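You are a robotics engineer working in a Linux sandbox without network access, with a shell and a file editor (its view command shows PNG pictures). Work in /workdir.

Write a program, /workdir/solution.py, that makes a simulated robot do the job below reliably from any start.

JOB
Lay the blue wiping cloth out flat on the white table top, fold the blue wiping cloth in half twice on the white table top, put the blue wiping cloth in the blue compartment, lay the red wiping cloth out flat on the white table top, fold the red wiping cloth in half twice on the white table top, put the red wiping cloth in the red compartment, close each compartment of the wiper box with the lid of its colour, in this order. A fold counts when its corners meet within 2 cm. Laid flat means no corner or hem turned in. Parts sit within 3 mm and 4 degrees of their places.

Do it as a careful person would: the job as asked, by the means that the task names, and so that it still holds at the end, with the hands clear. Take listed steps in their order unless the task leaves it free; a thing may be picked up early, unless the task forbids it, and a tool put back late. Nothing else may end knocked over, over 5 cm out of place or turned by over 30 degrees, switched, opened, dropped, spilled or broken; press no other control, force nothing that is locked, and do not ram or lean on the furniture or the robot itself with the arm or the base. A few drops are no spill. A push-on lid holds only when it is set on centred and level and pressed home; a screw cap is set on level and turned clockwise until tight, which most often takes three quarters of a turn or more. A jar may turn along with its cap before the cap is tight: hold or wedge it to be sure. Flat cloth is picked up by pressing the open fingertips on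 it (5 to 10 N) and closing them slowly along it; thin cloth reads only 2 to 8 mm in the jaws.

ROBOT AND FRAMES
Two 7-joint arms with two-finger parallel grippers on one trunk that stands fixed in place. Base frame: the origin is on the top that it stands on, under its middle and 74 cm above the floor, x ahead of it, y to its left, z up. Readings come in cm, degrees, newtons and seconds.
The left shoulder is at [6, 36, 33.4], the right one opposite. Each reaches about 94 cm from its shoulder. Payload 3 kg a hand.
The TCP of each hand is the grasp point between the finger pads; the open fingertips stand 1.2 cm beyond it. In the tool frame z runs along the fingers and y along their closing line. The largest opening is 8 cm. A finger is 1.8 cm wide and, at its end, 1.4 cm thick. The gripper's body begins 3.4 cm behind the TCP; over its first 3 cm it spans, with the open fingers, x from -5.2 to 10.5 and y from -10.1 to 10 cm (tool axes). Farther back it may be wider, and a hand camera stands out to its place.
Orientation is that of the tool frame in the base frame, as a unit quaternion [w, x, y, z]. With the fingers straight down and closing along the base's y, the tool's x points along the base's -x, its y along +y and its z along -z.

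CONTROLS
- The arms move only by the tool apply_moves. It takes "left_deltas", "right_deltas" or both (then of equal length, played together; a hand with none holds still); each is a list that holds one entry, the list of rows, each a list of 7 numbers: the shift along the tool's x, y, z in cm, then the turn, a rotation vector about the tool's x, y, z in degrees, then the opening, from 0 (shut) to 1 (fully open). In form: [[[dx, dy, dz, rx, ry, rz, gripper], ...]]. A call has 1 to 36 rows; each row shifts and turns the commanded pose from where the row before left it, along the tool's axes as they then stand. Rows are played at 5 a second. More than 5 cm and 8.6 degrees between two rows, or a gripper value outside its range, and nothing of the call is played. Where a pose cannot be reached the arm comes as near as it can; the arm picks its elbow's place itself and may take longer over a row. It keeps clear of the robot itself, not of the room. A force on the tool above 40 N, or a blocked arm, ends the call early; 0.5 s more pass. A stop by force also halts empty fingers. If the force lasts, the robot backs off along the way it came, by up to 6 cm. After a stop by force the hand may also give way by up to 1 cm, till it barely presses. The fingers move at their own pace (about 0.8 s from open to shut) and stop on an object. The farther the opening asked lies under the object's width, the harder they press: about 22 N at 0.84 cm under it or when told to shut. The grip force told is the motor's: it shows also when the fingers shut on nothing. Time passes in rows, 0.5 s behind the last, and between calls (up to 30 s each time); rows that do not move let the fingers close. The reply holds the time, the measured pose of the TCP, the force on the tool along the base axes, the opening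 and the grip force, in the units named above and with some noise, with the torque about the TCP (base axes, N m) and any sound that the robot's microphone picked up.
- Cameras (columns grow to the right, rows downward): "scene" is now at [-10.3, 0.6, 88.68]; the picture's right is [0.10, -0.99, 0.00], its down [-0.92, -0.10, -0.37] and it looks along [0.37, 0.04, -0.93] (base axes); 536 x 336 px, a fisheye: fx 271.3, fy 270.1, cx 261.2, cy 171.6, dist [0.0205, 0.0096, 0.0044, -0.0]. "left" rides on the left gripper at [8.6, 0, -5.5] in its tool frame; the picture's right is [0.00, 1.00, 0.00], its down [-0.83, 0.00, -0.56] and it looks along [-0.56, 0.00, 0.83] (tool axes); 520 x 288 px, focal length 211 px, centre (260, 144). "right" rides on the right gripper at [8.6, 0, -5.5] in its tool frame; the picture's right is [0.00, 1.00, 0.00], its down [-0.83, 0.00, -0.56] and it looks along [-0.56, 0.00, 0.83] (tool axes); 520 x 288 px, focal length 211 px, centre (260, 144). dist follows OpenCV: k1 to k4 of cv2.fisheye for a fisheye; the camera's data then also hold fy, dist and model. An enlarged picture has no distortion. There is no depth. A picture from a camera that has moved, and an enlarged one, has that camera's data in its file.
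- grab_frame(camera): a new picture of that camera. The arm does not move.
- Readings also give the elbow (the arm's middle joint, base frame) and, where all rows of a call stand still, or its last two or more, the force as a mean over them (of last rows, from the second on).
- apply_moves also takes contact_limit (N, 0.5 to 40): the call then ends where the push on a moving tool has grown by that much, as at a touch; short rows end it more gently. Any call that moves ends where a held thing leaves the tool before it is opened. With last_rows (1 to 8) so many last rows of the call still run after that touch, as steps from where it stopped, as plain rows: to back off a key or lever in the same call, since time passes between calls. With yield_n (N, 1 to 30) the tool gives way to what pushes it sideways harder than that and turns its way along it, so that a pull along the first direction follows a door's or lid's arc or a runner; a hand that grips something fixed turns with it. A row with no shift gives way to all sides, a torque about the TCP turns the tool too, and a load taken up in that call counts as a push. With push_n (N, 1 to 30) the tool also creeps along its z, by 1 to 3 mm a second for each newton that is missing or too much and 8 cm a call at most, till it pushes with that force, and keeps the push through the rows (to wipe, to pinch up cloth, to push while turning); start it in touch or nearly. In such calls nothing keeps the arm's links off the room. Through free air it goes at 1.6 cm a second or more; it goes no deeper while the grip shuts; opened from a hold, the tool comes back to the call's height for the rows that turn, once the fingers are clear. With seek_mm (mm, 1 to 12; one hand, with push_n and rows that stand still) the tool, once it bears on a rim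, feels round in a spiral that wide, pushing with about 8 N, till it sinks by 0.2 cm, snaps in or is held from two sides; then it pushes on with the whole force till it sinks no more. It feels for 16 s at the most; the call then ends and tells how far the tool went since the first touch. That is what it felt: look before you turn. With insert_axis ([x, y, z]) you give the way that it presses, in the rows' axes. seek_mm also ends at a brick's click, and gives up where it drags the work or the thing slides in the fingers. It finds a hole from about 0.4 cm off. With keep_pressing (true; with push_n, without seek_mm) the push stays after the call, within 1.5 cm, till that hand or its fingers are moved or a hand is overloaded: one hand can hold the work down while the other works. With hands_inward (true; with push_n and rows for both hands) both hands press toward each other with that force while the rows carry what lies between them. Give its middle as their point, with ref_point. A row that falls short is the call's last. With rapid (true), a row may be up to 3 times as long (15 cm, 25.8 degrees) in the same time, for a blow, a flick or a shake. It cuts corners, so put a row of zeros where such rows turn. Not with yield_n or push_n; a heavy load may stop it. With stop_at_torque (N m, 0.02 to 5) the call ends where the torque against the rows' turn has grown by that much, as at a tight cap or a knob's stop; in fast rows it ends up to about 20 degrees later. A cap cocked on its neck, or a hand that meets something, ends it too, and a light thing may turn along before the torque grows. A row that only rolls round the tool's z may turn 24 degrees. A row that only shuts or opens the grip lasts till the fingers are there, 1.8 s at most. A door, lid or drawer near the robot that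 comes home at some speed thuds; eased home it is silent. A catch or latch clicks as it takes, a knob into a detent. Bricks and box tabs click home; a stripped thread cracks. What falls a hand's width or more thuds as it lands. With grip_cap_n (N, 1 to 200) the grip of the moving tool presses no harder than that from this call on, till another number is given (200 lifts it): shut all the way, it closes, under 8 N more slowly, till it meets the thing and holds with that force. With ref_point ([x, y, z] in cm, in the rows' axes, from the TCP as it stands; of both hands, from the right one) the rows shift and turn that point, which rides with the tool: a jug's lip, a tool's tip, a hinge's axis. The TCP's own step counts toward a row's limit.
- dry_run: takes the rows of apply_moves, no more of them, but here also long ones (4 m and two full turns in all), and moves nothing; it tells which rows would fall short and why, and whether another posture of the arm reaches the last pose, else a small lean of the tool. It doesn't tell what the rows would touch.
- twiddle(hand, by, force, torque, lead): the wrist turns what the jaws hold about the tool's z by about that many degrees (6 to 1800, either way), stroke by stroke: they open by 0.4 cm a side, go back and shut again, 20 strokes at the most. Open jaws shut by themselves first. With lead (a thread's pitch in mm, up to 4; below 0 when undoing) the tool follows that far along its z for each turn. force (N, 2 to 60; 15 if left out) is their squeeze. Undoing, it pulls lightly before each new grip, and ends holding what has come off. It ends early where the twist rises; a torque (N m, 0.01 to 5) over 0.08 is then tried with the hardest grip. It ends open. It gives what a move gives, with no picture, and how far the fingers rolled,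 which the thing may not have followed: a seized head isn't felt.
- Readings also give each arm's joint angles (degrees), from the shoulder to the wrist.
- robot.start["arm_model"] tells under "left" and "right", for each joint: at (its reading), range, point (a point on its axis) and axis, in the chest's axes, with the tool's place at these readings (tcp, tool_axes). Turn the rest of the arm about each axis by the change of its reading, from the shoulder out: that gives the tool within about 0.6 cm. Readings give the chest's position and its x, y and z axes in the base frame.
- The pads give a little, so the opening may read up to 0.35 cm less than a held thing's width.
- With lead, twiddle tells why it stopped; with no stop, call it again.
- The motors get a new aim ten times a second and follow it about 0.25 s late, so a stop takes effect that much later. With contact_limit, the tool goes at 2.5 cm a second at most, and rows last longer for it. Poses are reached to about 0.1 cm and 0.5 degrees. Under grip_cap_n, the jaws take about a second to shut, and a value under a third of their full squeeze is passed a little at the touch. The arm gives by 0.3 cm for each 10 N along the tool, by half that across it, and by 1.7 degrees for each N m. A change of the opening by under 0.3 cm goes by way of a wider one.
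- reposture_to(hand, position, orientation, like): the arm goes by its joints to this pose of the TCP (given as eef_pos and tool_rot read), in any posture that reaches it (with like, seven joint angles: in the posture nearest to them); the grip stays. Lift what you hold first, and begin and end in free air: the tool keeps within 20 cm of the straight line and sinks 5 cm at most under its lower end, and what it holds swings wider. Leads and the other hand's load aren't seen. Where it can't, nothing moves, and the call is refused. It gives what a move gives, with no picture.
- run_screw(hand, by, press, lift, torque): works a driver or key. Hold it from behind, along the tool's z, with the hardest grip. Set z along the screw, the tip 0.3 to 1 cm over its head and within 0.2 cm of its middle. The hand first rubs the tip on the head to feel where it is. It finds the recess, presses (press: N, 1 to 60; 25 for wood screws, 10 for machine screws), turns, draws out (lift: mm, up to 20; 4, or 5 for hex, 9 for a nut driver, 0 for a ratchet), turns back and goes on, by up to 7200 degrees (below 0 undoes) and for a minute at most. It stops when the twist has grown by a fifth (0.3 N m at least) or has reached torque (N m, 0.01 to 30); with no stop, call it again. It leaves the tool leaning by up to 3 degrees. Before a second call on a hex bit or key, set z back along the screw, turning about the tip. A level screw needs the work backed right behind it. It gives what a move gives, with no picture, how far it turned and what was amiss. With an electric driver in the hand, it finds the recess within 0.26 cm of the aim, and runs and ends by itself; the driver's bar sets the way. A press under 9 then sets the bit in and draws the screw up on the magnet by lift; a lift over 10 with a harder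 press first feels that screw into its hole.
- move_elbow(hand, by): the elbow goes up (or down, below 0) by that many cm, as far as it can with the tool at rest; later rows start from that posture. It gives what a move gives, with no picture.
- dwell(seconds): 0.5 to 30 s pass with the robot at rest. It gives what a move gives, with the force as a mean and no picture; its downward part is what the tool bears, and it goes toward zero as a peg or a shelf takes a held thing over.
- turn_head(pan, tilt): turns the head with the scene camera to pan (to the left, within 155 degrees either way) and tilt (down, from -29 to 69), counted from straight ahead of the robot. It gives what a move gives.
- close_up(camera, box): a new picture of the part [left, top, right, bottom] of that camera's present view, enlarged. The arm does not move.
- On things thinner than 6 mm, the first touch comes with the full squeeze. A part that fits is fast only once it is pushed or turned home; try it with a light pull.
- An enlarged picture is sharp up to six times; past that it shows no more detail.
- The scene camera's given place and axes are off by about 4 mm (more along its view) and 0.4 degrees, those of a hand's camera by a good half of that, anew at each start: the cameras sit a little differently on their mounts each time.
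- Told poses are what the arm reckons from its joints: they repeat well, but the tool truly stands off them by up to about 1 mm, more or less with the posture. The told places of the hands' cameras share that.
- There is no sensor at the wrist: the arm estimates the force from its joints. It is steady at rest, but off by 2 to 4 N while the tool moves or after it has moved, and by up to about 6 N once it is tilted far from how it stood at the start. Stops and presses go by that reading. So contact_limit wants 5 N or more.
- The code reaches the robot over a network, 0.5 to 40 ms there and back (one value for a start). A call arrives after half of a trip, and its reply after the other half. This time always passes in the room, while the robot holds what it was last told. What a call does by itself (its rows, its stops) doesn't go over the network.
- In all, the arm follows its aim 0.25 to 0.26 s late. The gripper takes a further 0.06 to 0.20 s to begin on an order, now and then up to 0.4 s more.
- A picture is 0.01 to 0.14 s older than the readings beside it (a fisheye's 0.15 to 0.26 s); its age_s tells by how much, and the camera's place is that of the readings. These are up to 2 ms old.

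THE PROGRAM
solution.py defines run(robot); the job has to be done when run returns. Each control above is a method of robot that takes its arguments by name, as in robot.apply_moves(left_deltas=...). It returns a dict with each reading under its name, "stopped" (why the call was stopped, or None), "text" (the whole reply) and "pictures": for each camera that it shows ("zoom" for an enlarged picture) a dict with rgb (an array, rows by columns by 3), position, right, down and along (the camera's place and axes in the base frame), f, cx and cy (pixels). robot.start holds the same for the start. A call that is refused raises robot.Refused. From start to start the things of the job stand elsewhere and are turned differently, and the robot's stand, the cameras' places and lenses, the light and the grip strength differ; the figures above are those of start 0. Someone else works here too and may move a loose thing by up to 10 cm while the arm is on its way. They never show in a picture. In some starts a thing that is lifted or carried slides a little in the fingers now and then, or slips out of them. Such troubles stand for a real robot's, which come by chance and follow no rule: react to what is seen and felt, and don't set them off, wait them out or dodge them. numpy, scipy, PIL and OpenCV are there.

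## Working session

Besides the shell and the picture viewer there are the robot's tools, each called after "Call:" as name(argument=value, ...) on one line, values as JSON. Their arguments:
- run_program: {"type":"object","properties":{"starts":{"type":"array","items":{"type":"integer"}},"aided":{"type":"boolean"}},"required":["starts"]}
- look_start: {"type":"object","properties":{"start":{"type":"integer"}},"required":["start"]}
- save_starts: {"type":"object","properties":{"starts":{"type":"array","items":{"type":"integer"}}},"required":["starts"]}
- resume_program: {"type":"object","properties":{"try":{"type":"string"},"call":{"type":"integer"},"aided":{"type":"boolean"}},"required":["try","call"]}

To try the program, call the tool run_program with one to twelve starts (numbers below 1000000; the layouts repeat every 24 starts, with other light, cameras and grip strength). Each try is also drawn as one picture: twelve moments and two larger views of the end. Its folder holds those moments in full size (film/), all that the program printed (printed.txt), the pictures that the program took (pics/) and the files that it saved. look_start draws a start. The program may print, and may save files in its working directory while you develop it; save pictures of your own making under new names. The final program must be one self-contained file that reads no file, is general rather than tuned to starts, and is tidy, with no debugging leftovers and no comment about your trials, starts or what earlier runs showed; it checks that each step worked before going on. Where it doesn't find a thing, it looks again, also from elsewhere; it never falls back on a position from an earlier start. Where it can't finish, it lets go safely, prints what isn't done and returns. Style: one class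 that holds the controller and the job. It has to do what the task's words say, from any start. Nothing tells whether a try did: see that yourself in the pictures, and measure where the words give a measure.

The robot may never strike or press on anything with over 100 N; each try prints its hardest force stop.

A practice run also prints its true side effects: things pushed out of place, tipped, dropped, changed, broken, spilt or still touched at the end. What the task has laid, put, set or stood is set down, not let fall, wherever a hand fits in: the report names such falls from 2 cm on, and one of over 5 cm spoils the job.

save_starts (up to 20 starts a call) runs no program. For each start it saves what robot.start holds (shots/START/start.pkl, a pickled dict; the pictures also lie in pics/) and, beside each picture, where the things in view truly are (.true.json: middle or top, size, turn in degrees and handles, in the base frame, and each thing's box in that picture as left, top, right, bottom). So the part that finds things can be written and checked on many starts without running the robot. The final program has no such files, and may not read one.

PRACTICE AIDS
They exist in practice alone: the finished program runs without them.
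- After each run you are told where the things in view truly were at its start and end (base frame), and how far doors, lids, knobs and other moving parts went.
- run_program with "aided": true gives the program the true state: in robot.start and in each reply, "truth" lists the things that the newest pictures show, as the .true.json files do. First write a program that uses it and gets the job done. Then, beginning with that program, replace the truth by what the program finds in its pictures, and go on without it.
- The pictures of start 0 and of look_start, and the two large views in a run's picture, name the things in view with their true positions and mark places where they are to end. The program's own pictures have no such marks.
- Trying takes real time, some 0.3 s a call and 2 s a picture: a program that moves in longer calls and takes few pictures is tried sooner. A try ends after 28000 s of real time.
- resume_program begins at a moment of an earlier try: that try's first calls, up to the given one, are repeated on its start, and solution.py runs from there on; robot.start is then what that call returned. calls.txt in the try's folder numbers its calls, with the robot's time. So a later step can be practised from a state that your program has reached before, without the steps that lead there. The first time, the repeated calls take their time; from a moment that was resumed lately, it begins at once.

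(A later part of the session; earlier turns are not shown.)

Call:
run_program(starts=[5040,5041,5042,5043,5044,5045,5046,5047,5048,5049,5050,5051], aided=true)

```text
start 5040: the program ran to its end; ended at 645 s after 314 calls; force stops 0; side effects: none; picture: runs/099_start5040/film.png
truly, at the start (base frame, cm): blue wiping cloth middle [46.9, -17.3, 1.9], its own corners [[46.6, -18.5, 0.1], [41.3, -10.6, 3.7], [46.6, -20.6, 1.6], [55.2, -24.3, 0.1]], 28% lying open; white table top top [19.5, 11.0, 0.0], turned 90.0 degrees; blue compartment top [48.3, 39.0, 0.4], turned 90.0 degrees; red wiping cloth middle [22.7, -24.1, 1.6], its own corners [[20.0, -35.4, 0.1], [25.0, -26.3, 0.1], [32.9, -14.7, 0.9], [12.3, -24.8, 0.1]], 31% lying open; red compartment top [28.7, 39.0, 0.4], turned 90.0 degrees; blue lid middle [23.8, 61.9, 1.8], turned -89.0 degrees; red lid middle [47.1, 64.1, 1.8], turned 87.0 degrees; wiper box middle [38.5, 39.0, 2.5], turned 90.0 degrees
truly, at the end (base frame, cm): white table top top [19.5, 11.0, 0.0], turned 90.0 degrees; red wiping cloth middle [28.5, 39.0, 0.8], its own corners [[21.7, 31.4, 0.9], [22.0, 31.9, 1.4], [21.3, 32.3, 0.6], [21.7, 31.9, 0.6]], 27% lying open; blue lid middle [48.2, 38.9, 6.1], turned -90.0 degrees; red lid middle [28.7, 38.9, 6.1], turned 90.0 degrees; wiper box middle [38.5, 39.0, 2.5], turned 90.0 degrees

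start 5041: the program ran to its end; ended at 721 s after 349 calls; force stops 4, the hardest at 40 N; side effects: none; picture: runs/099_start5041/film.png
truly, at the start (base frame, cm): blue wiping cloth middle [51.4, -15.1, 1.9], its own corners [[49.3, -16.6, 0.1], [44.0, -8.6, 3.9], [46.9, -15.2, 5.4], [61.8, -17.9, 0.1]], 24% lying open; white table top top [19.5, 11.0, 0.0], turned 90.0 degrees; blue compartment top [48.3, 39.0, 0.4], turned 90.0 degrees; red wiping cloth middle [23.0, -21.0, 1.5], its own corners [[28.2, -31.5, 0.1], [26.8, -21.5, 0.1], [27.2, -8.1, 0.1], [13.8, -19.2, 0.1]], 33% lying open; red compartment top [28.7, 39.0, 0.4], turned 90.0 degrees; blue lid middle [25.6, 62.5, 1.8], turned 88.0 degrees; red lid middle [50.5, 64.1, 1.8], turned 90.0 degrees; wiper box middle [38.5, 39.0, 2.5], turned 90.0 degrees
truly, at the end (base frame, cm): white table top top [19.5, 11.0, 0.0], turned 90.0 degrees; red wiping cloth middle [28.4, 39.4, 0.8], its own corners [[22.1, 31.5, 0.9], [21.8, 31.9, 0.8], [21.7, 32.4, 1.8], [21.5, 32.7, 1.1]], 26% lying open; blue lid middle [48.2, 39.0, 6.1], turned 90.0 degrees; red lid middle [28.7, 38.9, 6.1], turned 90.0 degrees; wiper box middle [38.5, 39.0, 2.5], turned 90.0 degrees

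start 5042: the program ran to its end; ended at 680 s after 337 calls; force stops 3, the hardest at 40 N; side effects: none; picture: runs/099_start5042/film.png
truly, at the start (base frame, cm): blue wiping cloth middle [49.1, -14.5, 1.8], its own corners [[47.6, -16.9, 0.1], [41.6, -11.1, 3.1], [47.3, -19.9, 2.8], [58.6, -18.5, 0.1]], 23% lying open; white table top top [19.5, 11.0, 0.0], turned 90.0 degrees; blue compartment top [48.3, 39.0, 0.4], turned 90.0 degrees; red wiping cloth middle [25.4, -19.7, 1.7], its own corners [[23.8, -28.5, 0.1], [27.9, -21.3, 0.1], [33.6, -8.3, 0.1], [16.9, -22.9, 0.1]], 29% lying open; red compartment top [28.7, 39.0, 0.4], turned 90.0 degrees; blue lid middle [22.4, 62.9, 1.8], turned -64.0 degrees; red lid middle [49.1, 63.2, 1.8], turned 92.0 degrees
truly, at the end (base frame, cm): white table top top [19.5, 11.0, 0.0], turned 90.0 degrees; red wiping cloth middle [28.7, 39.0, 0.9], its own corners [[22.2, 31.6, 0.6], [22.2, 31.7, 0.8], [21.5, 32.3, 1.3], [22.2, 31.7, 0.5]], 26% lying open; blue lid middle [48.3, 38.9, 6.1], turned -90.0 degrees; red lid middle [28.8, 38.9, 6.1], turned 90.0 degrees; wiper box middle [38.5, 39.0, 2.5], turned 90.0 degrees

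start 5043: the program ran to its end; ended at 794 s after 408 calls; force stops 6, the hardest at 65 N; side effects: pressed on wipe board with the arm or base; picture: runs/099_start5043/film.png
truly, at the start (base frame, cm): blue wiping cloth middle [48.5, -15.3, 1.8], its own corners [[47.1, -16.9, 0.1], [41.3, -9.3, 3.0], [44.9, -18.1, 5.2], [58.4, -21.1, 0.1]], 25% lying open; white table top top [19.5, 11.0, 0.0], turned 90.0 degrees; blue compartment top [48.3, 39.0, 0.4], turned 90.0 degrees; red wiping cloth middle [22.5, -16.7, 1.5], its own corners [[23.2, -27.4, 0.1], [26.2, -18.1, 0.1], [31.3, -6.5, 0.1], [14.7, -11.4, 0.1]], 32% lying open; red compartment top [28.7, 39.0, 0.4], turned 90.0 degrees; blue lid middle [14.7, 65.6, 1.8], turned 129.0 degrees; red lid middle [48.7, 61.6, 1.8], turned 94.0 degrees
truly, at the end (base frame, cm): white table top top [19.5, 11.0, 0.0], turned 90.0 degrees; red wiping cloth middle [28.3, 40.0, 0.8], its own corners [[21.7, 32.6, 0.5], [22.0, 32.7, 1.6], [22.0, 32.2, 1.3], [21.9, 32.6, 0.7]], 26% lying open; blue lid middle [48.3, 39.0, 6.1], turned 90.0 degrees; red lid middle [28.6, 38.9, 6.1], turned 90.0 degrees; wiper box middle [38.5, 39.0, 2.5], turned 90.0 degrees

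start 5044: the program ran to its end; ended at 670 s after 327 calls; force stops 1, the hardest at 40 N; side effects: none; picture: runs/099_start5044/film.png
truly, at the start (base frame, cm): blue wiping cloth middle [47.4, -18.1, 1.9], its own corners [[46.9, -18.7, 0.1], [42.6, -7.7, 0.1], [44.3, -19.0, 5.0], [56.2, -20.0, 0.1]], 26% lying open; white table top top [19.5, 11.0, 0.0], turned 90.0 degrees; blue compartment top [48.3, 39.0, 0.4], turned 90.0 degrees; red wiping cloth middle [23.4, -16.2, 1.4], its own corners [[23.9, -26.2, 0.1], [26.6, -17.5, 0.1], [29.5, -3.4, 0.1], [12.9, -19.6, 0.1]], 32% lying open; red compartment top [28.7, 39.0, 0.4], turned 90.0 degrees; blue lid middle [15.4, 62.7, 1.8], turned 20.0 degrees; red lid middle [43.3, 73.7, 1.8], turned -37.0 degrees
truly, at the end (base frame, cm): white table top top [19.5, 11.0, 0.0], turned 90.0 degrees; red wiping cloth middle [28.6, 38.2, 0.8], its own corners [[21.2, 31.1, 0.7], [21.8, 31.6, 0.9], [21.9, 31.8, 1.1], [21.2, 31.3, 0.5]], 26% lying open; blue lid middle [48.3, 39.0, 6.1], turned -90.0 degrees; red lid middle [28.6, 39.1, 6.1], turned -90.0 degrees; wiper box middle [38.5, 39.0, 2.5], turned 90.0 degrees

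start 5045: the program ran to its end; ended at 592 s after 295 calls; force stops 1, the hardest at 40 N; side effects: none; picture: runs/099_start5045/film.png
truly, at the start (base frame, cm): blue wiping cloth middle [50.5, -17.9, 1.8], its own corners [[48.8, -20.1, 0.1], [44.2, -11.9, 3.0], [48.5, -23.0, 1.6], [57.5, -23.9, 0.1]], 25% lying open; white table top top [19.5, 11.0, 0.0], turned 90.0 degrees; blue compartment top [48.3, 39.0, 0.4], turned 90.0 degrees; red wiping cloth middle [19.1, -20.7, 1.6], its own corners [[22.1, -32.5, 0.4], [21.9, -22.6, 0.1], [26.1, -8.3, 0.1], [9.3, -20.6, 0.1]], 32% lying open; red compartment top [28.7, 39.0, 0.4], turned 90.0 degrees; blue lid middle [17.1, 61.6, 1.8], turned 88.0 degrees; red lid middle [49.9, 61.5, 1.8], turned -95.0 degrees
truly, at the end (base frame, cm): white table top top [19.5, 11.0, 0.0], turned 90.0 degrees; red wiping cloth middle [28.2, 38.3, 0.8], its own corners [[20.5, 31.5, 0.6], [21.7, 31.3, 0.8], [21.4, 31.5, 1.1], [20.7, 32.1, 0.5]], 26% lying open; blue lid middle [48.4, 38.9, 6.1], turned 90.0 degrees; red lid middle [28.7, 38.9, 6.1], turned -90.0 degrees; wiper box middle [38.5, 39.0, 2.5], turned 90.0 degrees

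start 5046: the program ran to its end; ended at 614 s after 319 calls; force stops 2, the hardest at 46 N; side effects: none; picture: runs/099_start5046/film.png
truly, at the start (base frame, cm): blue wiping cloth middle [49.0, -28.7, 1.8], its own corners [[47.3, -29.2, 0.1], [47.6, -16.2, 0.1], [45.3, -31.6, 4.7], [56.8, -34.7, 0.1]], 30% lying open; white table top top [19.5, 11.0, 0.0], turned 90.0 degrees; blue compartment top [48.3, 39.0, 0.4], turned 90.0 degrees; red wiping cloth middle [26.1, -18.3, 1.4], its own corners [[24.0, -28.7, 0.1], [28.4, -20.6, 0.1], [35.6, -7.5, 0.1], [16.6, -20.6, 0.2]], 31% lying open; red compartment top [28.7, 39.0, 0.4], turned 90.0 degrees; blue lid middle [24.6, 59.6, 1.8], turned 90.0 degrees; red lid middle [47.2, 62.6, 1.8], turned 76.0 degrees
truly, at the end (base frame, cm): white table top top [19.5, 11.0, 0.0], turned 90.0 degrees; red wiping cloth middle [28.6, 39.1, 0.8], its own corners [[22.0, 31.4, 1.0], [22.1, 32.4, 1.8], [21.7, 32.0, 0.5], [22.1, 31.9, 0.6]], 26% lying open; blue lid middle [48.2, 38.9, 6.1], turned 90.0 degrees; red lid middle [28.6, 39.0, 6.1], turned 90.0 degrees; wiper box middle [38.5, 39.0, 2.5], turned 90.0 degrees

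start 5047: the program ran to its end; ended at 897 s after 434 calls; force stops 1, the hardest at 45 N; side effects: none; picture: runs/099_start5047/film.png
truly, at the start (base frame, cm): blue wiping cloth middle [48.4, -18.8, 1.7], its own corners [[48.5, -18.3, 0.1], [43.3, -11.8, 2.5], [46.1, -21.9, 3.9], [55.1, -26.7, 0.1]], 23% lying open; white table top top [19.5, 11.0, 0.0], turned 90.0 degrees; blue compartment top [48.3, 39.0, 0.4], turned 90.0 degrees; red wiping cloth middle [25.3, -14.1, 1.6], its own corners [[24.1, -23.6, 0.1], [27.6, -15.6, 0.1], [33.2, -4.1, 1.4], [15.5, -16.0, 0.3]], 24% lying open; red compartment top [28.7, 39.0, 0.4], turned 90.0 degrees; blue lid middle [17.5, 63.5, 1.8], turned -13.0 degrees; red lid middle [49.3, 62.2, 1.8], turned 87.0 degrees
truly, at the end (base frame, cm): white table top top [19.5, 11.0, 0.0], turned 90.0 degrees; red wiping cloth middle [28.5, 40.2, 0.8], its own corners [[22.5, 32.4, 0.5], [22.3, 33.3, 2.0], [22.6, 32.3, 1.4], [22.6, 32.3, 1.0]], 26% lying open; blue lid middle [48.4, 39.0, 6.1], turned -90.0 degrees; red lid middle [28.7, 39.0, 6.1], turned 90.0 degrees; wiper box middle [38.5, 39.0, 2.5], turned 90.0 degrees

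start 5048: the program ran to its end; ended at 695 s after 346 calls; force stops 2, the hardest at 48 N; side effects: none; picture: runs/099_start5048/film.png
truly, at the start (base frame, cm): blue wiping cloth middle [49.4, -22.5, 1.5], its own corners [[49.0, -22.1, 0.1], [46.5, -12.0, 0.1], [44.6, -23.8, 4.0], [59.6, -23.0, 0.1]], 26% lying open; white table top top [19.5, 11.0, 0.0], turned 90.0 degrees; blue compartment top [48.3, 39.0, 0.4], turned 90.0 degrees; red wiping cloth middle [23.2, -16.6, 1.7], its own corners [[28.0, -29.3, 2.1], [27.5, -17.6, 0.1], [28.5, -4.0, 0.1], [15.4, -14.8, 0.1]], 32% lying open; red compartment top [28.7, 39.0, 0.4], turned 90.0 degrees; blue lid middle [18.5, 61.5, 1.8], turned 81.0 degrees; red lid middle [43.3, 61.5, 1.8], turned 79.0 degrees
truly, at the end (base frame, cm): white table top top [19.5, 11.0, 0.0], turned 90.0 degrees; red wiping cloth middle [27.7, 39.9, 0.9], its own corners [[20.6, 33.1, 0.5], [21.0, 33.0, 1.3], [20.7, 32.7, 0.8], [20.9, 33.2, 0.7]], 27% lying open; blue lid middle [48.3, 39.0, 6.1], turned 90.0 degrees; red lid middle [28.8, 38.9, 6.1], turned 90.0 degrees; wiper box middle [38.5, 39.0, 2.5], turned 90.0 degrees

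start 5049: the program ran to its end; ended at 1303 s after 622 calls; force stops 8, the hardest at 47 N; side effects: wiper red is still touched; picture: runs/099_start5049/film.png
truly, at the start (base frame, cm): blue wiping cloth middle [50.2, -26.1, 1.7], its own corners [[49.1, -25.9, 0.1], [43.7, -20.5, 2.9], [46.5, -29.9, 2.8], [58.8, -31.2, 0.1]], 26% lying open; white table top top [19.5, 11.0, 0.0], turned 90.0 degrees; blue compartment top [48.3, 39.0, 0.4], turned 90.0 degrees; red wiping cloth middle [21.7, -18.7, 1.4], its own corners [[21.9, -28.8, 0.1], [24.4, -20.3, 0.1], [27.8, -5.5, 0.1], [11.6, -22.3, 0.1]], 33% lying open; red compartment top [28.7, 39.0, 0.4], turned 90.0 degrees; blue lid middle [18.3, 61.2, 1.8], turned 174.0 degrees; red lid middle [42.7, 61.8, 1.8], turned 80.0 degrees
truly, at the end (base frame, cm): blue wiping cloth middle [48.3, 39.0, 0.8], its own corners [[41.7, 31.7, 0.5], [42.5, 31.6, 2.2], [42.2, 31.4, 1.1], [41.6, 31.5, 0.7]], 26% lying open; white table top top [19.5, 11.0, 0.0], turned 90.0 degrees; red wiping cloth middle [42.8, 1.5, 0.3], its own corners [[32.6, 15.6, 0.9], [29.8, -11.0, 4.4], [57.2, -13.6, 0.2], [57.2, 15.2, 0.1]], 91% lying open; red compartment top [28.7, 39.0, 0.4], turned 90.0 degrees; red lid middle [42.7, 61.8, 1.8], turned 80.0 degrees; wiper box middle [38.5, 39.0, 2.5], turned 90.0 degrees

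start 5050: the program ran to its end; ended at 690 s after 338 calls; force stops 1, the hardest at 40 N; side effects: none; picture: runs/099_start5050/film.png
truly, at the start (base frame, cm): blue wiping cloth middle [50.9, -21.4, 1.7], its own corners [[49.6, -22.0, 0.1], [44.6, -13.9, 3.7], [49.7, -25.8, 2.6], [61.0, -27.6, 0.1]], 25% lying open; white table top top [19.5, 11.0, 0.0], turned 90.0 degrees; blue compartment top [48.3, 39.0, 0.4], turned 90.0 degrees; red wiping cloth middle [28.6, -22.0, 1.6], its own corners [[27.8, -31.8, 0.1], [30.9, -23.8, 0.1], [37.0, -11.1, 1.1], [18.5, -24.8, 0.1]], 29% lying open; red compartment top [28.7, 39.0, 0.4], turned 90.0 degrees; blue lid middle [19.7, 62.1, 1.8], turned -173.0 degrees; red lid middle [47.7, 71.6, 1.8], turned -130.0 degrees
truly, at the end (base frame, cm): white table top top [19.5, 11.0, 0.0], turned 90.0 degrees; red wiping cloth middle [28.3, 39.0, 1.0], its own corners [[21.3, 32.0, 0.5], [22.2, 32.2, 0.6], [22.2, 31.4, 2.3], [22.3, 31.8, 2.2]], 25% lying open; blue lid middle [48.4, 38.9, 6.1], turned 90.0 degrees; red lid middle [28.7, 38.9, 6.1], turned -90.0 degrees; wiper box middle [38.5, 39.0, 2.5], turned 90.0 degrees

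start 5051: the program ran to its end; ended at 719 s after 368 calls; force stops 0; side effects: none; picture: runs/099_start5051/film.png
truly, at the start (base frame, cm): blue wiping cloth middle [50.4, -24.6, 1.9], its own corners [[49.1, -24.5, 0.1], [44.8, -18.0, 3.4], [50.8, -26.9, 2.5], [59.5, -29.7, 0.1]], 27% lying open; white table top top [19.5, 11.0, 0.0], turned 90.0 degrees; blue compartment top [48.3, 39.0, 0.4], turned 90.0 degrees; red wiping cloth middle [20.3, -21.5, 1.7], its own corners [[17.7, -31.0, 0.1], [22.4, -22.8, 0.1], [28.7, -10.1, 0.2], [12.5, -25.1, 0.1]], 29% lying open; red compartment top [28.7, 39.0, 0.4], turned 90.0 degrees; blue lid middle [23.4, 62.2, 1.8], turned -101.0 degrees; red lid middle [47.6, 62.0, 1.8], turned 0.0 degrees
truly, at the end (base frame, cm): white table top top [19.5, 11.0, 0.0], turned 90.0 degrees; red wiping cloth middle [28.7, 39.2, 0.8], its own corners [[21.7, 32.2, 0.7], [21.6, 32.6, 0.6], [21.8, 32.5, 1.1], [21.7, 32.1, 0.9]], 27% lying open; blue lid middle [48.4, 39.0, 6.1], turned -90.0 degrees; red lid middle [28.8, 39.1, 6.1], turned -90.0 degrees; wiper box middle [38.5, 39.0, 2.5], turned 90.0 degrees
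```

```bash
cd /workdir; python3 tools/sm.py 099; python3 tools/ps.py 099
```

```text
5040: 25 r 34 l 46 r clr 46 H 05:F1.0 cor0.2(0.1) fold1 H 48 ST(0.3) fold2 [.27,.27] 07:P1.0/1.1(0.8) PADT(0.8) 24 PADT(0.8) BOXT(1.0)@275 25 r 18 l 45 !left167 H 50 H 16:F1.9 st 17:F1.6 cor0.2(0.1) fold1 H 48 ST(0.7) fold2 [.27,.27] 19:P1.1/0.9(1.2) PADT(1.2) 24 PADT(1.1) BOXT(1.1)@582 lid !force290 blueOK@611 lid !force308 redOK@639 blueOK@641
5041: 23 r 28 l 51 r clr 52 H 86 H 90 H 89 !force109 !force110 !force111 !force113 H 08:F0.9 cor0.7(0.5) fold1 H 48 ST(0.5) fold2 [.27,.28] 10:P0.9/0.9(1.0) PADT(1.0) 24 PADT(1.0) BOXT(1.3)@396 26 r 35 l 39 H 59 H 19:F0.9 cor0.4(0.1) fold1 H 49 ST(0.5) fold2 [.27,.27] 21:P0.9/1.0(1.5) PADT(1.5) 25 PADT(1.5) BOXT(1.4)@659 lid !force325 blueOK@688 lid !force343 redOK@715 blueOK@718
5042: 21 r clr 21 r 29 l 46 H 05:F1.6 st 06:F1.4 cor0.4(0.1) fold1 H 48 ST(0.6) fold2 [.27,.27] 08:P1.1/0.9(1.4) PADT(1.4) 24 PADT(1.5) BOXT(1.5)@305 19 !force155 !force156 !force157 r 28 l 32 H 43 H 70 H 18:F1.1 cor0.9(0.6) fold1 H 48 ST(1.1) fold2 [.27,.27] 20:P1.0/0.9(1.9) PADT(1.9) 25 PADT(1.9) BOXT(1.2)@618 lid !force313 blueOK@647 lid !force331 redOK@674 blueOK@676
5043: 24 r clr 24 r 31 l 56 H 05:F1.1 cor1.3(1.1) fold1 H 48 ST(2.1) fold2 [.27,.29] 07:P0.9/0.6(1.4) PADT(1.4) 24 PADT(1.3) BOXT(1.6)@268 18 r 30 l 37 !block164 !block165 Hx 37 !block181 !block182 Hx 37 !block198 !block199 Hx 37 r 18 l 45 !force245 !force246 H 20:F1.4 st 21:F1.3 cor0.3(0.1) fold1 H 48 ST(0.7) fold2 [.27,.29] 24 PADT(1.5) 24 PADT(1.6) !force333 !force334 !force335 !force336 22 PADT(1.6) BOXT(1.1)@707 lid !force369 blueOK@739 lid lid !force401 redOK@786 blueOK@788
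5044: 25 H 53 r clr 53 H 04:F1.8 st 05:F1.2 cor0.6(0.1) fold1 H 49 ST(0.6) fold2 [.28,.24] 07:P0.8/0.8(1.4) PADT(1.4) 24 PADT(1.3) BOXT(1.2)@309 18 r 38 l 40 !force182 H 53 H 16:F2.0 st 17:F1.5 cor0.3(0.1) fold1 H 49 ST(0.3) fold2 [.24,.24] 19:P0.9/1.1(0.9) PADT(0.9) 25 PADT(0.9) BOXT(1.1)@597 lid !force301 blueOK@631 lid !force321 redOK@664 blueOK@666
5045: 23 !left22 r 35 lx !left40 l 56 r clr 56 !left69 H 05:F1.0 cor0.9(0.4) fold1 H 48 ST(0.4) fold2 [.26,.3] 07:P1.0/0.8(1.1) PADT(1.1) 24 PADT(1.1) BOXT(0.7)@304 26 r 41 42 !force169 H 15:F1.5 st 16:F1.4 cor1.0(0.3) fold1 H 48 ST(1.0) fold2 [.3,.3] 18:P1.0/0.7(1.3) PADT(1.3) 25 PADT(1.3) !reach249 BOXT(1.3)@526 lid !force270 blueOK@557 lid !force288 redOK@584 blueOK@587
5046: 28 r 30 l 49 r clr 50 H 05:F1.3 cor0.5(0.1) fold1 H 48 ST(1.4) fold2 [.25,.29] 07:P1.2/0.8(2.0) PADT(2.0) 24 PADT(2.0) BOXT(1.9)@279 17 r 39 40 H 15:F3.2 H 16:F1.2 cor0.7(0.1) fold1 H 48 ST(0.9) fold2 [.25,.29] 18:P1.1/1.2(1.6) PADT(1.6) 24 PADT(1.6) !force244 !force245 24 PADT(1.7) BOXT(1.4)@532 lid !force280 blueOK@559 lid !left295 lid !force313 redOK@608 blueOK@610
5047: 22 r 33 l 60 r clr 04:P0.6/8.5(36.0) H 05:F0.8 cor0.4(0.1) fold1 H 49 ST(0.5) fold2 [.27,.3] 07:P1.0/0.8(1.0) PADT(1.0) 24 PADT(1.1) BOXT(0.7)@283 20 r 33 l 42 H 84 H 16:F1.0 cor0.6(0.1) fold1 H 48 ST(0.4) fold2 [.29,.29] 18:P0.8/1.1(1.7) PADF(1.7) r 11 18 r 32 34 H 54 H 25:F1.8 st 26:F1.1 cor0.7(0.7) fold1 H 49 ST(1.3) fold2 [.27,.27] 28:P1.2/1.4(2.1) PADT(2.1) 25 PADT(2.1) !force362 24 PADT(2.1) BOXT(1.8)@811 lid !force396 blueOK@842 lid lid !force428 redOK@890 blueOK@893
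5048: 24 r 39 41 r clr 41 H 71 H 06:F6.2 H 07:F1.6 st 08:F1.1 cor0.6(0.1) fold1 H 47 ST(0.6) fold2 [.25,.29] 10:P1.1/1.2(1.8) PADT(1.8) 25 PADT(1.8) BOXT(1.5)@359 20 r 50 53 !force198 H 18:F7.0 H 19:F1.3 cor0.2(0.1) fold1 H 49 ST(0.8) fold2 [.29,.29] 21:P1.0/1.2(1.5) PADT(1.5) 24 PADT(1.6) !force288 23 PADT(1.6) BOXT(0.9)@634 lid !force322 blueOK@662 lid !force340 redOK@689 blueOK@691
5049: 25 r 29 l 29 r clr 29 H 53 H 69 H 07:F2.4 H 08:F1.2 cor1.3(0.8) fold1 H 48 ST(1.3) fold2 [.26,.29] 10:P1.1/0.7(1.8) PADT(1.8) 24 PADT(1.8) BOXT(1.9)@396 20 r 15 18 r 35 l 34 H 34 r 35 l 47 Hx 51 H 24:F1.4 st 25:F1.0 cor0.9(1.1) fold1 H 48 ST(0.6) fold2 [.26,.26] 27:P1.1/1.2(1.1) PADT(1.1) 24 PADT(1.1) !force366 23 PADT(1.1) !force381 22 PADT(1.1) !force395 21 r 31 l 23 H 21 r 21 l 21 !force474 !force475 r 23 l 22 !force502 !left504 r 24 l 24 r 31 l 25 r 22 l 40 H 63 !force601 !force603 H 50:F2.8 H
5050: 24 r 32 l 45 r clr 47 Hx 48 H 06:F1.7 st 07:F1.2 H 08:F0.6 cor0.6(0.1) fold1 H 49 ST(1.1) fold2 [.27,.27] 10:P0.8/0.7(1.2) PADT(1.2) 25 PADT(1.2) BOXT(1.3)@364 24 r 21 l 46 H 18:F1.9 st 19:F0.9 cor0.5(0.1) fold1 !force244 H 49 ST(1.0) fold2 [.27,.27] 21:P1.2/0.9(1.7) PADT(1.7) 25 PADT(1.7) BOXT(2.1)@620 lid !force312 blueOK@652 lid !force332 redOK@684 blueOK@686
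5051: 26 r 34 l 03:P1.2/5.5(28.1) r clr 04:P1.1/5.5(28.1) H 65 H !reach79 !reach80 35 H 54 Hx 54 H 09:F1.0 cor1.0(0.1) fold1 H 49 ST(0.8) fold2 [.27,.27] 11:P0.9/0.7(1.4) PADT(1.4) 24 PADT(1.4) BOXT(1.5)@406 17 r 45 48 H 19:F2.4 H 20:F0.9 cor0.8(0.5) fold1 H 48 ST(0.9) fold2 [.27,.27] 22:P0.6/0.6(0.8) PADT(0.8) 25 PADT(0.8) BOXT(0.6)@634 lid !force332 blueOK@662 lid lid !force362 redOK@713 blueOK@716

5040 flat  0.1  0.1  0.1  0.3 |st  0.1  0.3  0.2  0.1 j1.8 b  3.8  3.9 |x  0.4 -0.4  0.2 y -0.1 -0.3  0.2 z  0.6  0.5  0.2 T [6.8,7.3,7.2,7.6,94.7,0.6,-2.9,1.4] 0.8
                                                   box 41.5 31.6    |x  0.1 -0.6 -0.2 y -0.6 -0.7 -0.2 z  0.7  0.5  0.2 T [7.9,8.4] 1.0
5040 flat  0.6  0.1  0.1  0.4 |st -0.1  0.2  0.3  0.1 j2.1 b  3.7  4.1 |x  0.3 -0.6  0.3 y  0.2  0.0  0.0 z  1.1  0.4  0.3 T [6.6,7.3,7.9,7.5,92.5,2.0,-3.3,1.5] 1.2
                                                   box 21.3 32.3    |x -0.4 -0.9 -0.4 y -0.7 -0.4 -0.4 z  1.0  0.5  0.2 T [8.0,8.2] 1.1
5041 flat  0.1  0.5  0.1  0.2 |st -0.1  0.3  0.7  0.5 j2.1 b  3.8  4.0 |x  0.3 -0.5  0.3 y -0.2 -0.4 -0.1 z  0.8  0.2  0.5 T [6.8,7.3,7.6,7.5,93.5,2.0,-3.1,1.5] 1.0
                                                   box 40.6 31.7    |x -0.5 -1.0  0.0 y -1.0 -0.9 -0.5 z  0.5  0.1  0.3 T [7.8,7.9] 1.3
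5041 flat  1.1  0.1  0.4  0.1 |st -0.2  0.0  0.7  0.5 j1.8 b  3.3  2.9 |x  0.6  0.7 -0.3 y -0.2  0.0 -0.1 z  1.7  1.0  0.5 T [6.7,7.4,7.7,7.6,94.2,1.3,-3.1,1.5] 1.5
                                                   box 21.8 31.9    |x  0.5  0.8 -0.4 y  0.1  0.3 -0.3 z  1.4  0.7  0.5 T [7.9,8.7] 1.4
5042 flat  1.1  0.1  0.2  0.1 |st -0.4  0.0  0.6  0.6 j2.0 b  3.4  3.6 |x  0.7  0.3  0.5 y -0.6 -0.3 -0.2 z  1.6  0.6  0.5 T [6.5,7.5,7.8,7.1,93.0,3.9,-3.6,1.4] 1.4
                                                   box 41.3 31.9    |x  0.2 -0.3  0.0 y -0.8 -0.4 -0.4 z  1.5  0.7  0.5 T [7.9,8.8] 1.5
5042 flat  1.1  0.6  0.1  0.7 |st -0.2  0.8  0.3  0.1 j1.9 b  3.4  3.2 |x  0.8  0.7  0.2 y -0.4 -0.4  0.0 z  1.8  0.5  0.3 T [6.8,7.3,7.7,7.6,93.0,1.5,-2.9,1.7] 1.9
                                                   box 22.2 31.7    |x  0.6  0.0 -0.1 y  0.7  0.0  0.0 z  0.9  0.4  0.2 T [7.5,7.9] 1.2
5043 flat  0.9  1.1  0.1  0.9 |st -0.6  1.4  0.2  0.1 j1.8 b  3.9  3.4 |x  0.0 -0.1 -0.2 y -0.7 -0.9  0.1 z  1.3  0.4  0.3 T [7.2,7.2,7.5,7.7,94.2,1.9,-2.5,1.5] 1.4
                                                   box 41.8 31.4    |x -0.7 -0.7 -0.4 y -0.9 -1.2  0.0 z  1.2  0.3  0.3 T [7.8,8.9] 1.6
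5043 flat  0.9  0.1  0.2  1.3 |st -0.4 -0.2  0.5  0.1 j2.2 b  3.8  4.2 |x  0.8  0.0  0.5 y -0.1 -0.3  0.1 z  1.4  1.1  0.4 T [6.6,7.4,7.9,7.2,93.4,2.6,-3.2,1.3] 1.5
                                                   box 21.7 32.6    |x  0.1 -0.4  0.0 y -0.3 -0.3 -0.2 z  1.2  0.9  0.3 T [7.7,9.3] 1.1
5044 flat  0.7  0.1  0.1  1.1 |st -0.3 -0.2  0.3  0.1 j2.1 b  3.3  3.8 |x  0.7  0.1  0.2 y  0.1  0.2  0.1 z  1.3  0.9  0.2 T [6.8,7.5,7.5,7.1,92.9,0.7,-3.3,1.3] 1.4
                                                   box 41.1 31.8    |x  0.0 -0.1  0.0 y -0.3  0.0 -0.1 z  1.3  0.8  0.3 T [7.8,8.2] 1.2
5044 flat  0.1  0.1  0.1  1.0 |st  0.1  0.3  0.2  0.1 j2.0 b  3.4  3.1 |x  0.4  0.4 -0.1 y -0.5 -0.4  0.1 z  0.8  0.6  0.3 T [6.9,7.3,7.8,7.6,92.3,2.2,-2.8,1.2] 0.9
                                                   box 21.2 31.3    |x  0.5  0.3 -0.2 y -0.7 -0.6  0.0 z  0.7  0.5  0.3 T [8.0,7.9] 1.1
5045 flat  0.1  0.4  0.1  0.7 |st -0.3  0.0  0.3  0.1 j1.8 b  3.4  3.6 |x  0.8  0.4  0.4 y -0.5 -0.5  0.1 z  0.7  0.4  0.2 T [6.7,7.6,7.7,7.3,93.0,1.2,-3.0,1.0] 1.1
                                                   box 41.2 31.8    |x -0.1 -0.3 -0.1 y -0.5 -0.6 -0.1 z  0.6  0.3  0.2 T [7.8,8.4] 0.7
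5045 flat  0.2  0.3  0.1  1.8 |st -0.5  0.4  0.2  0.1 j2.0 b  3.9  3.4 |x -0.2 -0.1 -0.4 y -0.5 -1.0  0.2 z  0.6  0.4  0.2 T [7.3,7.3,7.4,7.6,93.2,-0.3,-2.2,1.0] 1.3
                                                   box 20.7 32.1    |x -0.6 -0.7 -0.6 y -0.7 -1.0  0.2 z  0.7  0.4  0.2 T [7.8,8.0] 1.3
5046 flat  1.3  0.1  0.1  0.9 |st -1.0 -0.3  0.2  0.1 j2.0 b  3.2  3.9 |x  1.1  0.1  0.2 y -0.6 -0.1  0.2 z  1.6  0.3  0.2 T [6.5,7.5,7.5,7.2,93.8,1.4,-3.2,1.6] 2.0
                                                   box 41.5 32.2    |x -0.3 -0.5 -0.3 y -1.2 -0.1 -0.1 z  1.6  0.3  0.2 T [7.8,8.8] 1.9
5046 flat  1.0  0.1  0.1  0.4 |st -0.9 -0.7  0.3  0.1 j2.0 b  3.8  3.9 |x  0.4 -0.3  0.4 y -0.3 -0.2 -0.1 z  1.6  0.5  0.3 T [6.6,7.2,7.3,7.5,94.9,3.2,-2.7,1.5] 1.6
                                                   box 21.7 32.0    |x  0.4 -0.6 -0.1 y -0.4 -0.3 -0.4 z  1.4  0.6  0.2 T [8.4,8.5] 1.4
5047 flat  0.1  0.1  0.1  1.0 |st -0.3  0.0  0.3  0.1 j1.9 b  3.1  3.4 |x  0.8  0.4  0.1 y -0.3 -0.2 -0.1 z  0.7  0.4  0.3 T [6.7,7.2,7.4,7.3,95.8,0.1,-3.3,0.9] 1.0
                                                   box 41.4 32.0    |x  0.3 -0.1 -0.2 y -0.3 -0.2 -0.2 z  0.7  0.4  0.2 T [7.7,8.8] 0.7
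5047 flat  0.9  0.1  0.1  0.1 |st -0.7 -0.3  0.6  0.5 j2.1 b  4.0  4.1 |x  0.0 -0.6  0.1 y -0.6 -0.5 -0.1 z  2.1  1.2  0.6 F [6.9,7.4,7.8,7.5,92.9,-0.3,-3.4,2.0] 1.7
5047 flat  1.3  0.7  0.3  0.1 |st  0.0  1.3  0.8  0.1 j2.2 b  3.3  3.9 |x  1.6  0.4  0.4 y -0.1 -0.3  0.0 z  1.5  1.0  0.7 T [6.5,7.4,8.0,7.3,93.7,-0.5,-3.0,1.8] 2.1
                                                   box 22.5 32.4    |x  0.9 -0.1 -0.1 y  0.2  0.0 -0.1 z  1.6  1.0  0.6 T [7.7,9.8] 1.8
5048 flat  1.0  0.1  0.1  1.1 |st -0.5  0.1  0.2  0.1 j2.0 b  3.5  3.1 |x  0.4  0.3  0.1 y -1.0 -1.2  0.1 z  1.6  0.7  0.2 T [6.9,7.4,7.9,7.6,91.4,3.9,-2.7,1.7] 1.8
                                                   box 40.5 31.7    |x -0.2 -0.3 -0.1 y -0.9 -1.1  0.1 z  1.3  0.7  0.2 T [8.1,8.1] 1.5
5048 flat  0.7  0.1  0.1  0.6 |st  0.1  0.2  0.3  0.1 j1.8 b  3.3  3.5 |x  1.1  0.6  0.6 y -0.4 -0.4 -0.2 z  1.0  0.4  0.3 T [6.4,7.5,8.0,7.2,92.6,1.6,-3.1,1.1] 1.5
                                                   box 20.6 33.1    |x -0.1 -0.4  0.1 y -0.4 -0.1 -0.3 z  0.9  0.4  0.3 T [7.7,8.6] 0.9
5049 flat  0.9  0.8  0.1  0.7 |st -0.1  1.2  0.4  0.2 j2.3 b  3.7  3.7 |x  0.7  0.3  0.2 y -0.5 -0.4  0.2 z  1.7  0.6  0.2 T [6.7,7.4,7.5,7.3,94.0,1.0,-3.1,1.7] 1.8
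                                                   box 41.7 31.7    |x -0.1 -0.3 -0.2 y -0.8 -0.5  0.1 z  1.8  0.7  0.3 T [7.8,8.9] 1.9
5049 flat  0.1  1.1  0.2  0.6 |st  0.4  0.8  0.5  0.1 j2.0 b  3.9  4.1 |x  0.7 -0.1  0.4 y  0.1 -0.4  0.1 z  1.0  1.1  0.3 T [6.6,7.4,7.3,7.5,94.6,1.4,-3.3,1.3] 1.1
5050 flat  0.8  0.1  0.1  0.7 |st -0.6  0.4  0.3  0.1 j2.2 b  3.9  3.3 |x  0.1  0.0 -0.1 y -0.3 -0.6  0.0 z  1.3  0.9  0.3 T [7.1,7.3,7.4,7.5,94.8,-2.3,-2.5,1.3] 1.2
                                                   box 42.2 31.5    |x -0.1 -0.2 -0.1 y -0.3 -0.5  0.0 z  1.4  0.8  0.3 T [7.7,9.0] 1.3
5050 flat  0.6  0.1  0.1  0.1 |st -0.7 -0.6  0.3  0.1 j2.3 b  3.4  3.8 |x  0.7 -0.1  0.6 y -0.6 -0.7 -0.7 z  1.5  1.7  0.3 T [6.7,7.3,7.8,7.2,94.0,1.2,-3.0,1.6] 1.7
                                                   box 21.3 32.0    |x -0.2 -0.6  0.2 y -1.0 -0.8 -0.9 z  1.8  1.9  0.2 T [8.0,8.4] 2.1
5051 flat  1.4  0.1  0.2  0.1 |st -0.9 -0.4  0.8  0.4 j1.7 b  3.8  3.6 |x -0.1 -0.2 -0.1 y -0.2 -0.6  0.2 z  1.6  1.4  0.4 T [7.0,7.3,7.3,7.2,95.0,0.9,-2.7,1.4] 1.4
                                                   box 41.9 31.1    |x -0.4 -0.5 -0.3 y -0.4 -0.8  0.1 z  1.7  1.5  0.5 T [7.7,8.8] 1.5
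5051 flat  0.1  0.5  0.5  0.4 |st -0.3  0.6  0.7  0.4 j2.3 b  3.6  3.4 |x  0.6  0.2 -0.1 y  0.4  0.3  0.1 z  0.6  0.5  0.4 T [7.0,7.2,7.3,7.7,96.6,0.0,-2.7,1.0] 0.8
                                                   box 21.6 32.6    |x -0.1 -0.5 -0.4 y -0.2 -0.1 -0.1 z  0.7  0.5  0.3 T [7.6,7.8] 0.6
```

```bash
cd /workdir && show(){ awk -v a=$2 -v b=$3 '{k=substr($1,2)+0; if(k>=a&&k<=b)print}' runs/099_start$1/log.txt | cut -c1-170; }; show 5043 160 168; echo; show 5043 326 338; echo; show 5046 238 247; echo; show 5049 360 367; echo; show 5049 379 382
```

```text
[160 329|937] >> see v14 area 314 [4, 3] open 0.41 top 2.9 pair 19.0 all 25.3 [[26.2,-13.3,0.1],[42.7,-3.8,0.1],[25.1,12.0,0.1],[34.9,6.3,0.3]]
[161 334|942] app r [27.92,-15.9,10.12] F [-0.0,-0.0,-1.0] w 4.05 q [0,-12,56,174,42,13,-33]
[161 334|942] app l [39.08,-5.39,10.31] F [-0.0,0.0,1.0] w 3.98 q [13,24,35,132,-4,28,-84]
[162 334|942] > shift right [-0.24,0.26] 0.85
[163 334|943] > shift left [0.46,0.14] 0.88
[164 337|946] app r [27.8,-15.88,9.97] F [-1.0,-0.0,-1.0] w 4.05 q [-23,-49,90,168,84,48,-57]
[164 337|946] app l [39.13,-5.41,10.39] F [0.0,-0.0,-1.0] w 3.98 q [12,24,35,132,-4,28,-84]
[164 337|946] >> STOP stopped in row 1 (right hand): the arm was blocked (upper arm on something outside); the c
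[165 339|949] app r [27.76,-15.93,9.87] F [1.0,-1.0,-1.0] w 4.05 q [-23,-49,91,168,84,48,-57]
[165 339|949] app l [39.13,-5.4,10.39] F [0.0,-1.0,0.0] w 3.98 q [12,24,35,132,-4,28,-84]
[165 339|949] >> STOP stopped in row 1 (right hand): the arm was blocked; the commanded pose is now the measured
[166 341|950] app r [28.46,-15.68,9.55] F [-1.0,-1.0,0.0] w 4.05 q [-26,-48,92,167,85,47,-58]
[166 341|950] app l [39.57,-5.41,10.12] F [1.0,-1.0,0.0] w 3.98 q [13,24,35,131,-5,29,-84]
[167 342|951] app r [28.45,-15.7,9.27] F [-0.0,-1.0,-1.0] w 4.05 q [-27,-48,93,167,86,47,-58]
[167 342|951] app l [39.44,-5.42,9.89] F [0.0,-2.0,0.0] w 3.98 q [13,25,35,131,-5,28,-84]
[168 343|952] app r [28.45,-15.7,9.02] F [-1.0,-1.0,-1.0] w 4.05 q [-28,-48,94,167,86,47,-59]
[168 343|952] app l [39.48,-5.38,9.69] F [1.0,-1.0,0.0] w 3.98 q [13,25,34,131,-5,28,-84]

[326 655|1800] app l [44.93,20.19,14.88] F [1.0,-0.0,-1.0] w 7.78 q [8,-1,15,152,0,30,-22]
[328 655|1801] >> pad True [6.5,7.2,7.9,7.2,94.8,0.3,1.9,1.3] open 0.25 top 1.5 pair 1.0 all 1.6 [[49.3,15.5,0.1],[50.2,15.4,1.4],[49.3,15.2,1.1],[49.9,15.5,0.4]]
[329 657|1803] app l [32.29,36.74,20.97] F [0.0,-2.0,0.0] w 7.78 q [-6,-17,5,155,0,76,-2]
[330 657|1803] >> seat [28.67,38.97,0.22,18.38] wiper box [38.5,39.0,2.5] yaw 90.0 tilt 0
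[331 661|1806] app l [62.91,8.04,9.75] F [2.0,-1.0,0.0] w 7.78 q [19,69,18,43,-15,112,-65]
[332 663|1807] app l [62.72,8.1,0.52] F [0.0,-3.0,-0.0] w 7.78 q [26,83,1,29,-2,110,-70]
[333 666|1813] app l [60.75,8.01,-0.18] F [-1.0,-1.0,0.0] w 5.66 q [28,72,-0,52,-0,99,-70]
[333 666|1813] >> STOP stopped in row 12 (left hand): the force on the tool passed its limit at 48 N (the reading
[333 666|1813] >> stow False 5.66 open 0.26 top 1.5 pair 1.0 all 1.6 [[49.4,15.5,0.1],[50.3,15.4,1.4],[49.4,15.2,1.1],[50.0,15.5,0.4]]
[334 667|1815] app l [60.75,7.98,-0.07] F [-0.0,-1.0,0.0] w 5.98 q [28,71,-0,52,-0,99,-70]
[334 667|1815] >> STOP stopped in row 2 (left hand): the force on the tool passed its limit at 65 N (the readings
[335 668|1818] app l [60.52,8.28,0.54] F [4.0,-3.0,-3.0] w 5.78 q [27,65,-0,63,-0,91,-69]
[335 668|1818] >> STOP stopped in row 2 (left hand): the force on the tool passed its limit at 41 N (the readings
[336 669|1820] app l [60.65,8.39,1.62] F [-0.0,-3.0,0.0] w 5.38 q [27,63,-0,65,-1,91,-69]
[336 669|1820] >> STOP stopped in row 2 (left hand): the force on the tool passed its limit at 40 N (the readings
[337 669|1821] > NO survey 29.16966569693938 61.95
[338 669|1823] >> see v27 area 184 [3] open 0.26 top 1.9 pair 1.0 all 1.6 [[49.5,15.5,0.1],[50.4,15.4,1.4],[49.5,15.2,1.1],[50.1,15.5,0.4]]

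[239 476|1502] >> pad True [6.5,7.2,7.2,7.5,96.0,-0.5,2.0,1.5] open 0.26 top 1.7 pair 1.3 all 1.6 [[49.3,15.7,0.5],[50.1,15.5,1.6],[49.6,15.9,0.1],[50.0,15.7,0.3]]
[240 479|1505] app l [33.18,37.54,21.1] F [-1.0,0.0,0.0] w 7.99 q [-7,-15,5,153,-0,76,-3]
[241 479|1506] >> seat [28.78,38.99,0.1,18.41] wiper box [38.5,39.0,2.5] yaw 90.0 tilt 0
[242 483|1509] app l [63.38,8.8,10.07] F [0.0,-2.0,-1.0] w 7.99 q [18,70,18,43,-15,113,-66]
[243 485|1511] app l [63.02,8.72,0.37] F [-1.0,-1.0,-0.0] w 7.99 q [22,86,16,26,-16,112,-68]
[244 488|1518] app l [60.9,8.83,-0.2] F [-4.0,-2.0,-1.0] w 5.62 q [17,73,19,52,-16,101,-64]
[244 488|1518] >> STOP stopped in row 13 (left hand): the force on the tool passed its limit at 46 N (the reading
[244 488|1518] >> stow False 5.62 open 0.26 top 1.7 pair 1.3 all 1.6 [[49.4,15.7,0.5],[50.2,15.5,1.6],[49.7,15.9,0.1],[50.1,15.7,0.3]]
[245 489|1522] app l [61.1,9.01,2.52] F [-0.0,-3.0,-1.0] w 5.0 q [16,70,19,54,-16,102,-63]
[245 489|1522] >> STOP stopped in row 3 (left hand): the force on the tool passed its limit at 40 N (the readings
[246 490|1530] app l [50.92,14.03,16.97] F [2.0,-0.0,0.0] w 4.5 q [-4,8,30,137,-7,36,-66]
[247 494|1533] app l [47.0,61.93,17.12] F [1.0,-1.0,-1.0] w 3.96 q [-36,4,3,140,-0,36,-122]

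[361 744|2205] >> pad True [6.6,7.3,7.2,7.5,95.1,-0.7,2.0,1.4] open 0.24 top 1.8 pair 0.9 all 1.1 [[49.1,14.4,1.0],[49.6,14.9,0.3],[49.2,14.9,0.1],[49.9,14.9,0.9]]
[362 747|2207] app l [32.63,36.82,21.15] F [-1.0,1.0,0.0] w 7.97 q [-6,-16,5,154,0,76,-3]
[363 747|2208] >> seat [28.71,39.1,0.16,18.4] wiper box [38.5,39.0,2.5] yaw 90.0 tilt 0
[364 751|2210] app l [62.85,7.76,10.26] F [-1.0,2.0,-1.0] w 7.97 q [19,69,18,43,-15,113,-65]
[365 754|2213] app l [62.73,7.93,0.51] F [0.0,0.0,-0.0] w 7.97 q [34,88,-30,25,27,114,-76]
[366 757|2217] app l [60.83,7.85,-0.18] F [-2.0,2.0,-0.0] w 5.7 q [43,77,-32,50,27,103,-81]
[366 757|2217] >> STOP stopped in row 12 (left hand): the force on the tool passed its limit at 44 N (the reading
[366 757|2217] >> stow False 5.7 open 0.26 top 1.7 pair 0.9 all 1.1 [[49.2,14.4,1.0],[49.8,14.9,0.3],[49.3,14.9,0.1],[50.0,14.9,0.9]]
[367 762|2224] app l [47.0,61.96,17.13] F [1.0,2.0,-1.0] w 4.0 q [37,13,-68,139,20,38,-137]

[379 778|2243] app l [63.12,7.85,10.13] F [-0.0,2.0,-1.0] w 7.74 q [19,70,18,42,-15,113,-65]
[380 781|2245] app l [62.78,7.86,0.55] F [-1.0,2.0,-1.0] w 7.74 q [26,84,1,28,-2,110,-70]
[381 784|2251] app l [60.76,7.76,-0.23] F [-0.0,2.0,0.0] w 5.63 q [27,72,0,51,-0,100,-69]
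[381 784|2251] >> STOP stopped in row 12 (left hand): the force on the tool passed its limit at 47 N (the reading
[381 784|2251] >> stow False 5.63 open 0.26 top 1.6 pair 0.9 all 1.1 [[49.6,14.5,0.9],[50.1,14.9,0.3],[49.7,14.9,0.1],[50.4,14.9,0.9]]
[382 788|2260] app l [46.95,62.0,17.16] F [0.0,2.0,-1.0] w 4.06 q [-14,5,-19,140,3,36,-124]
```

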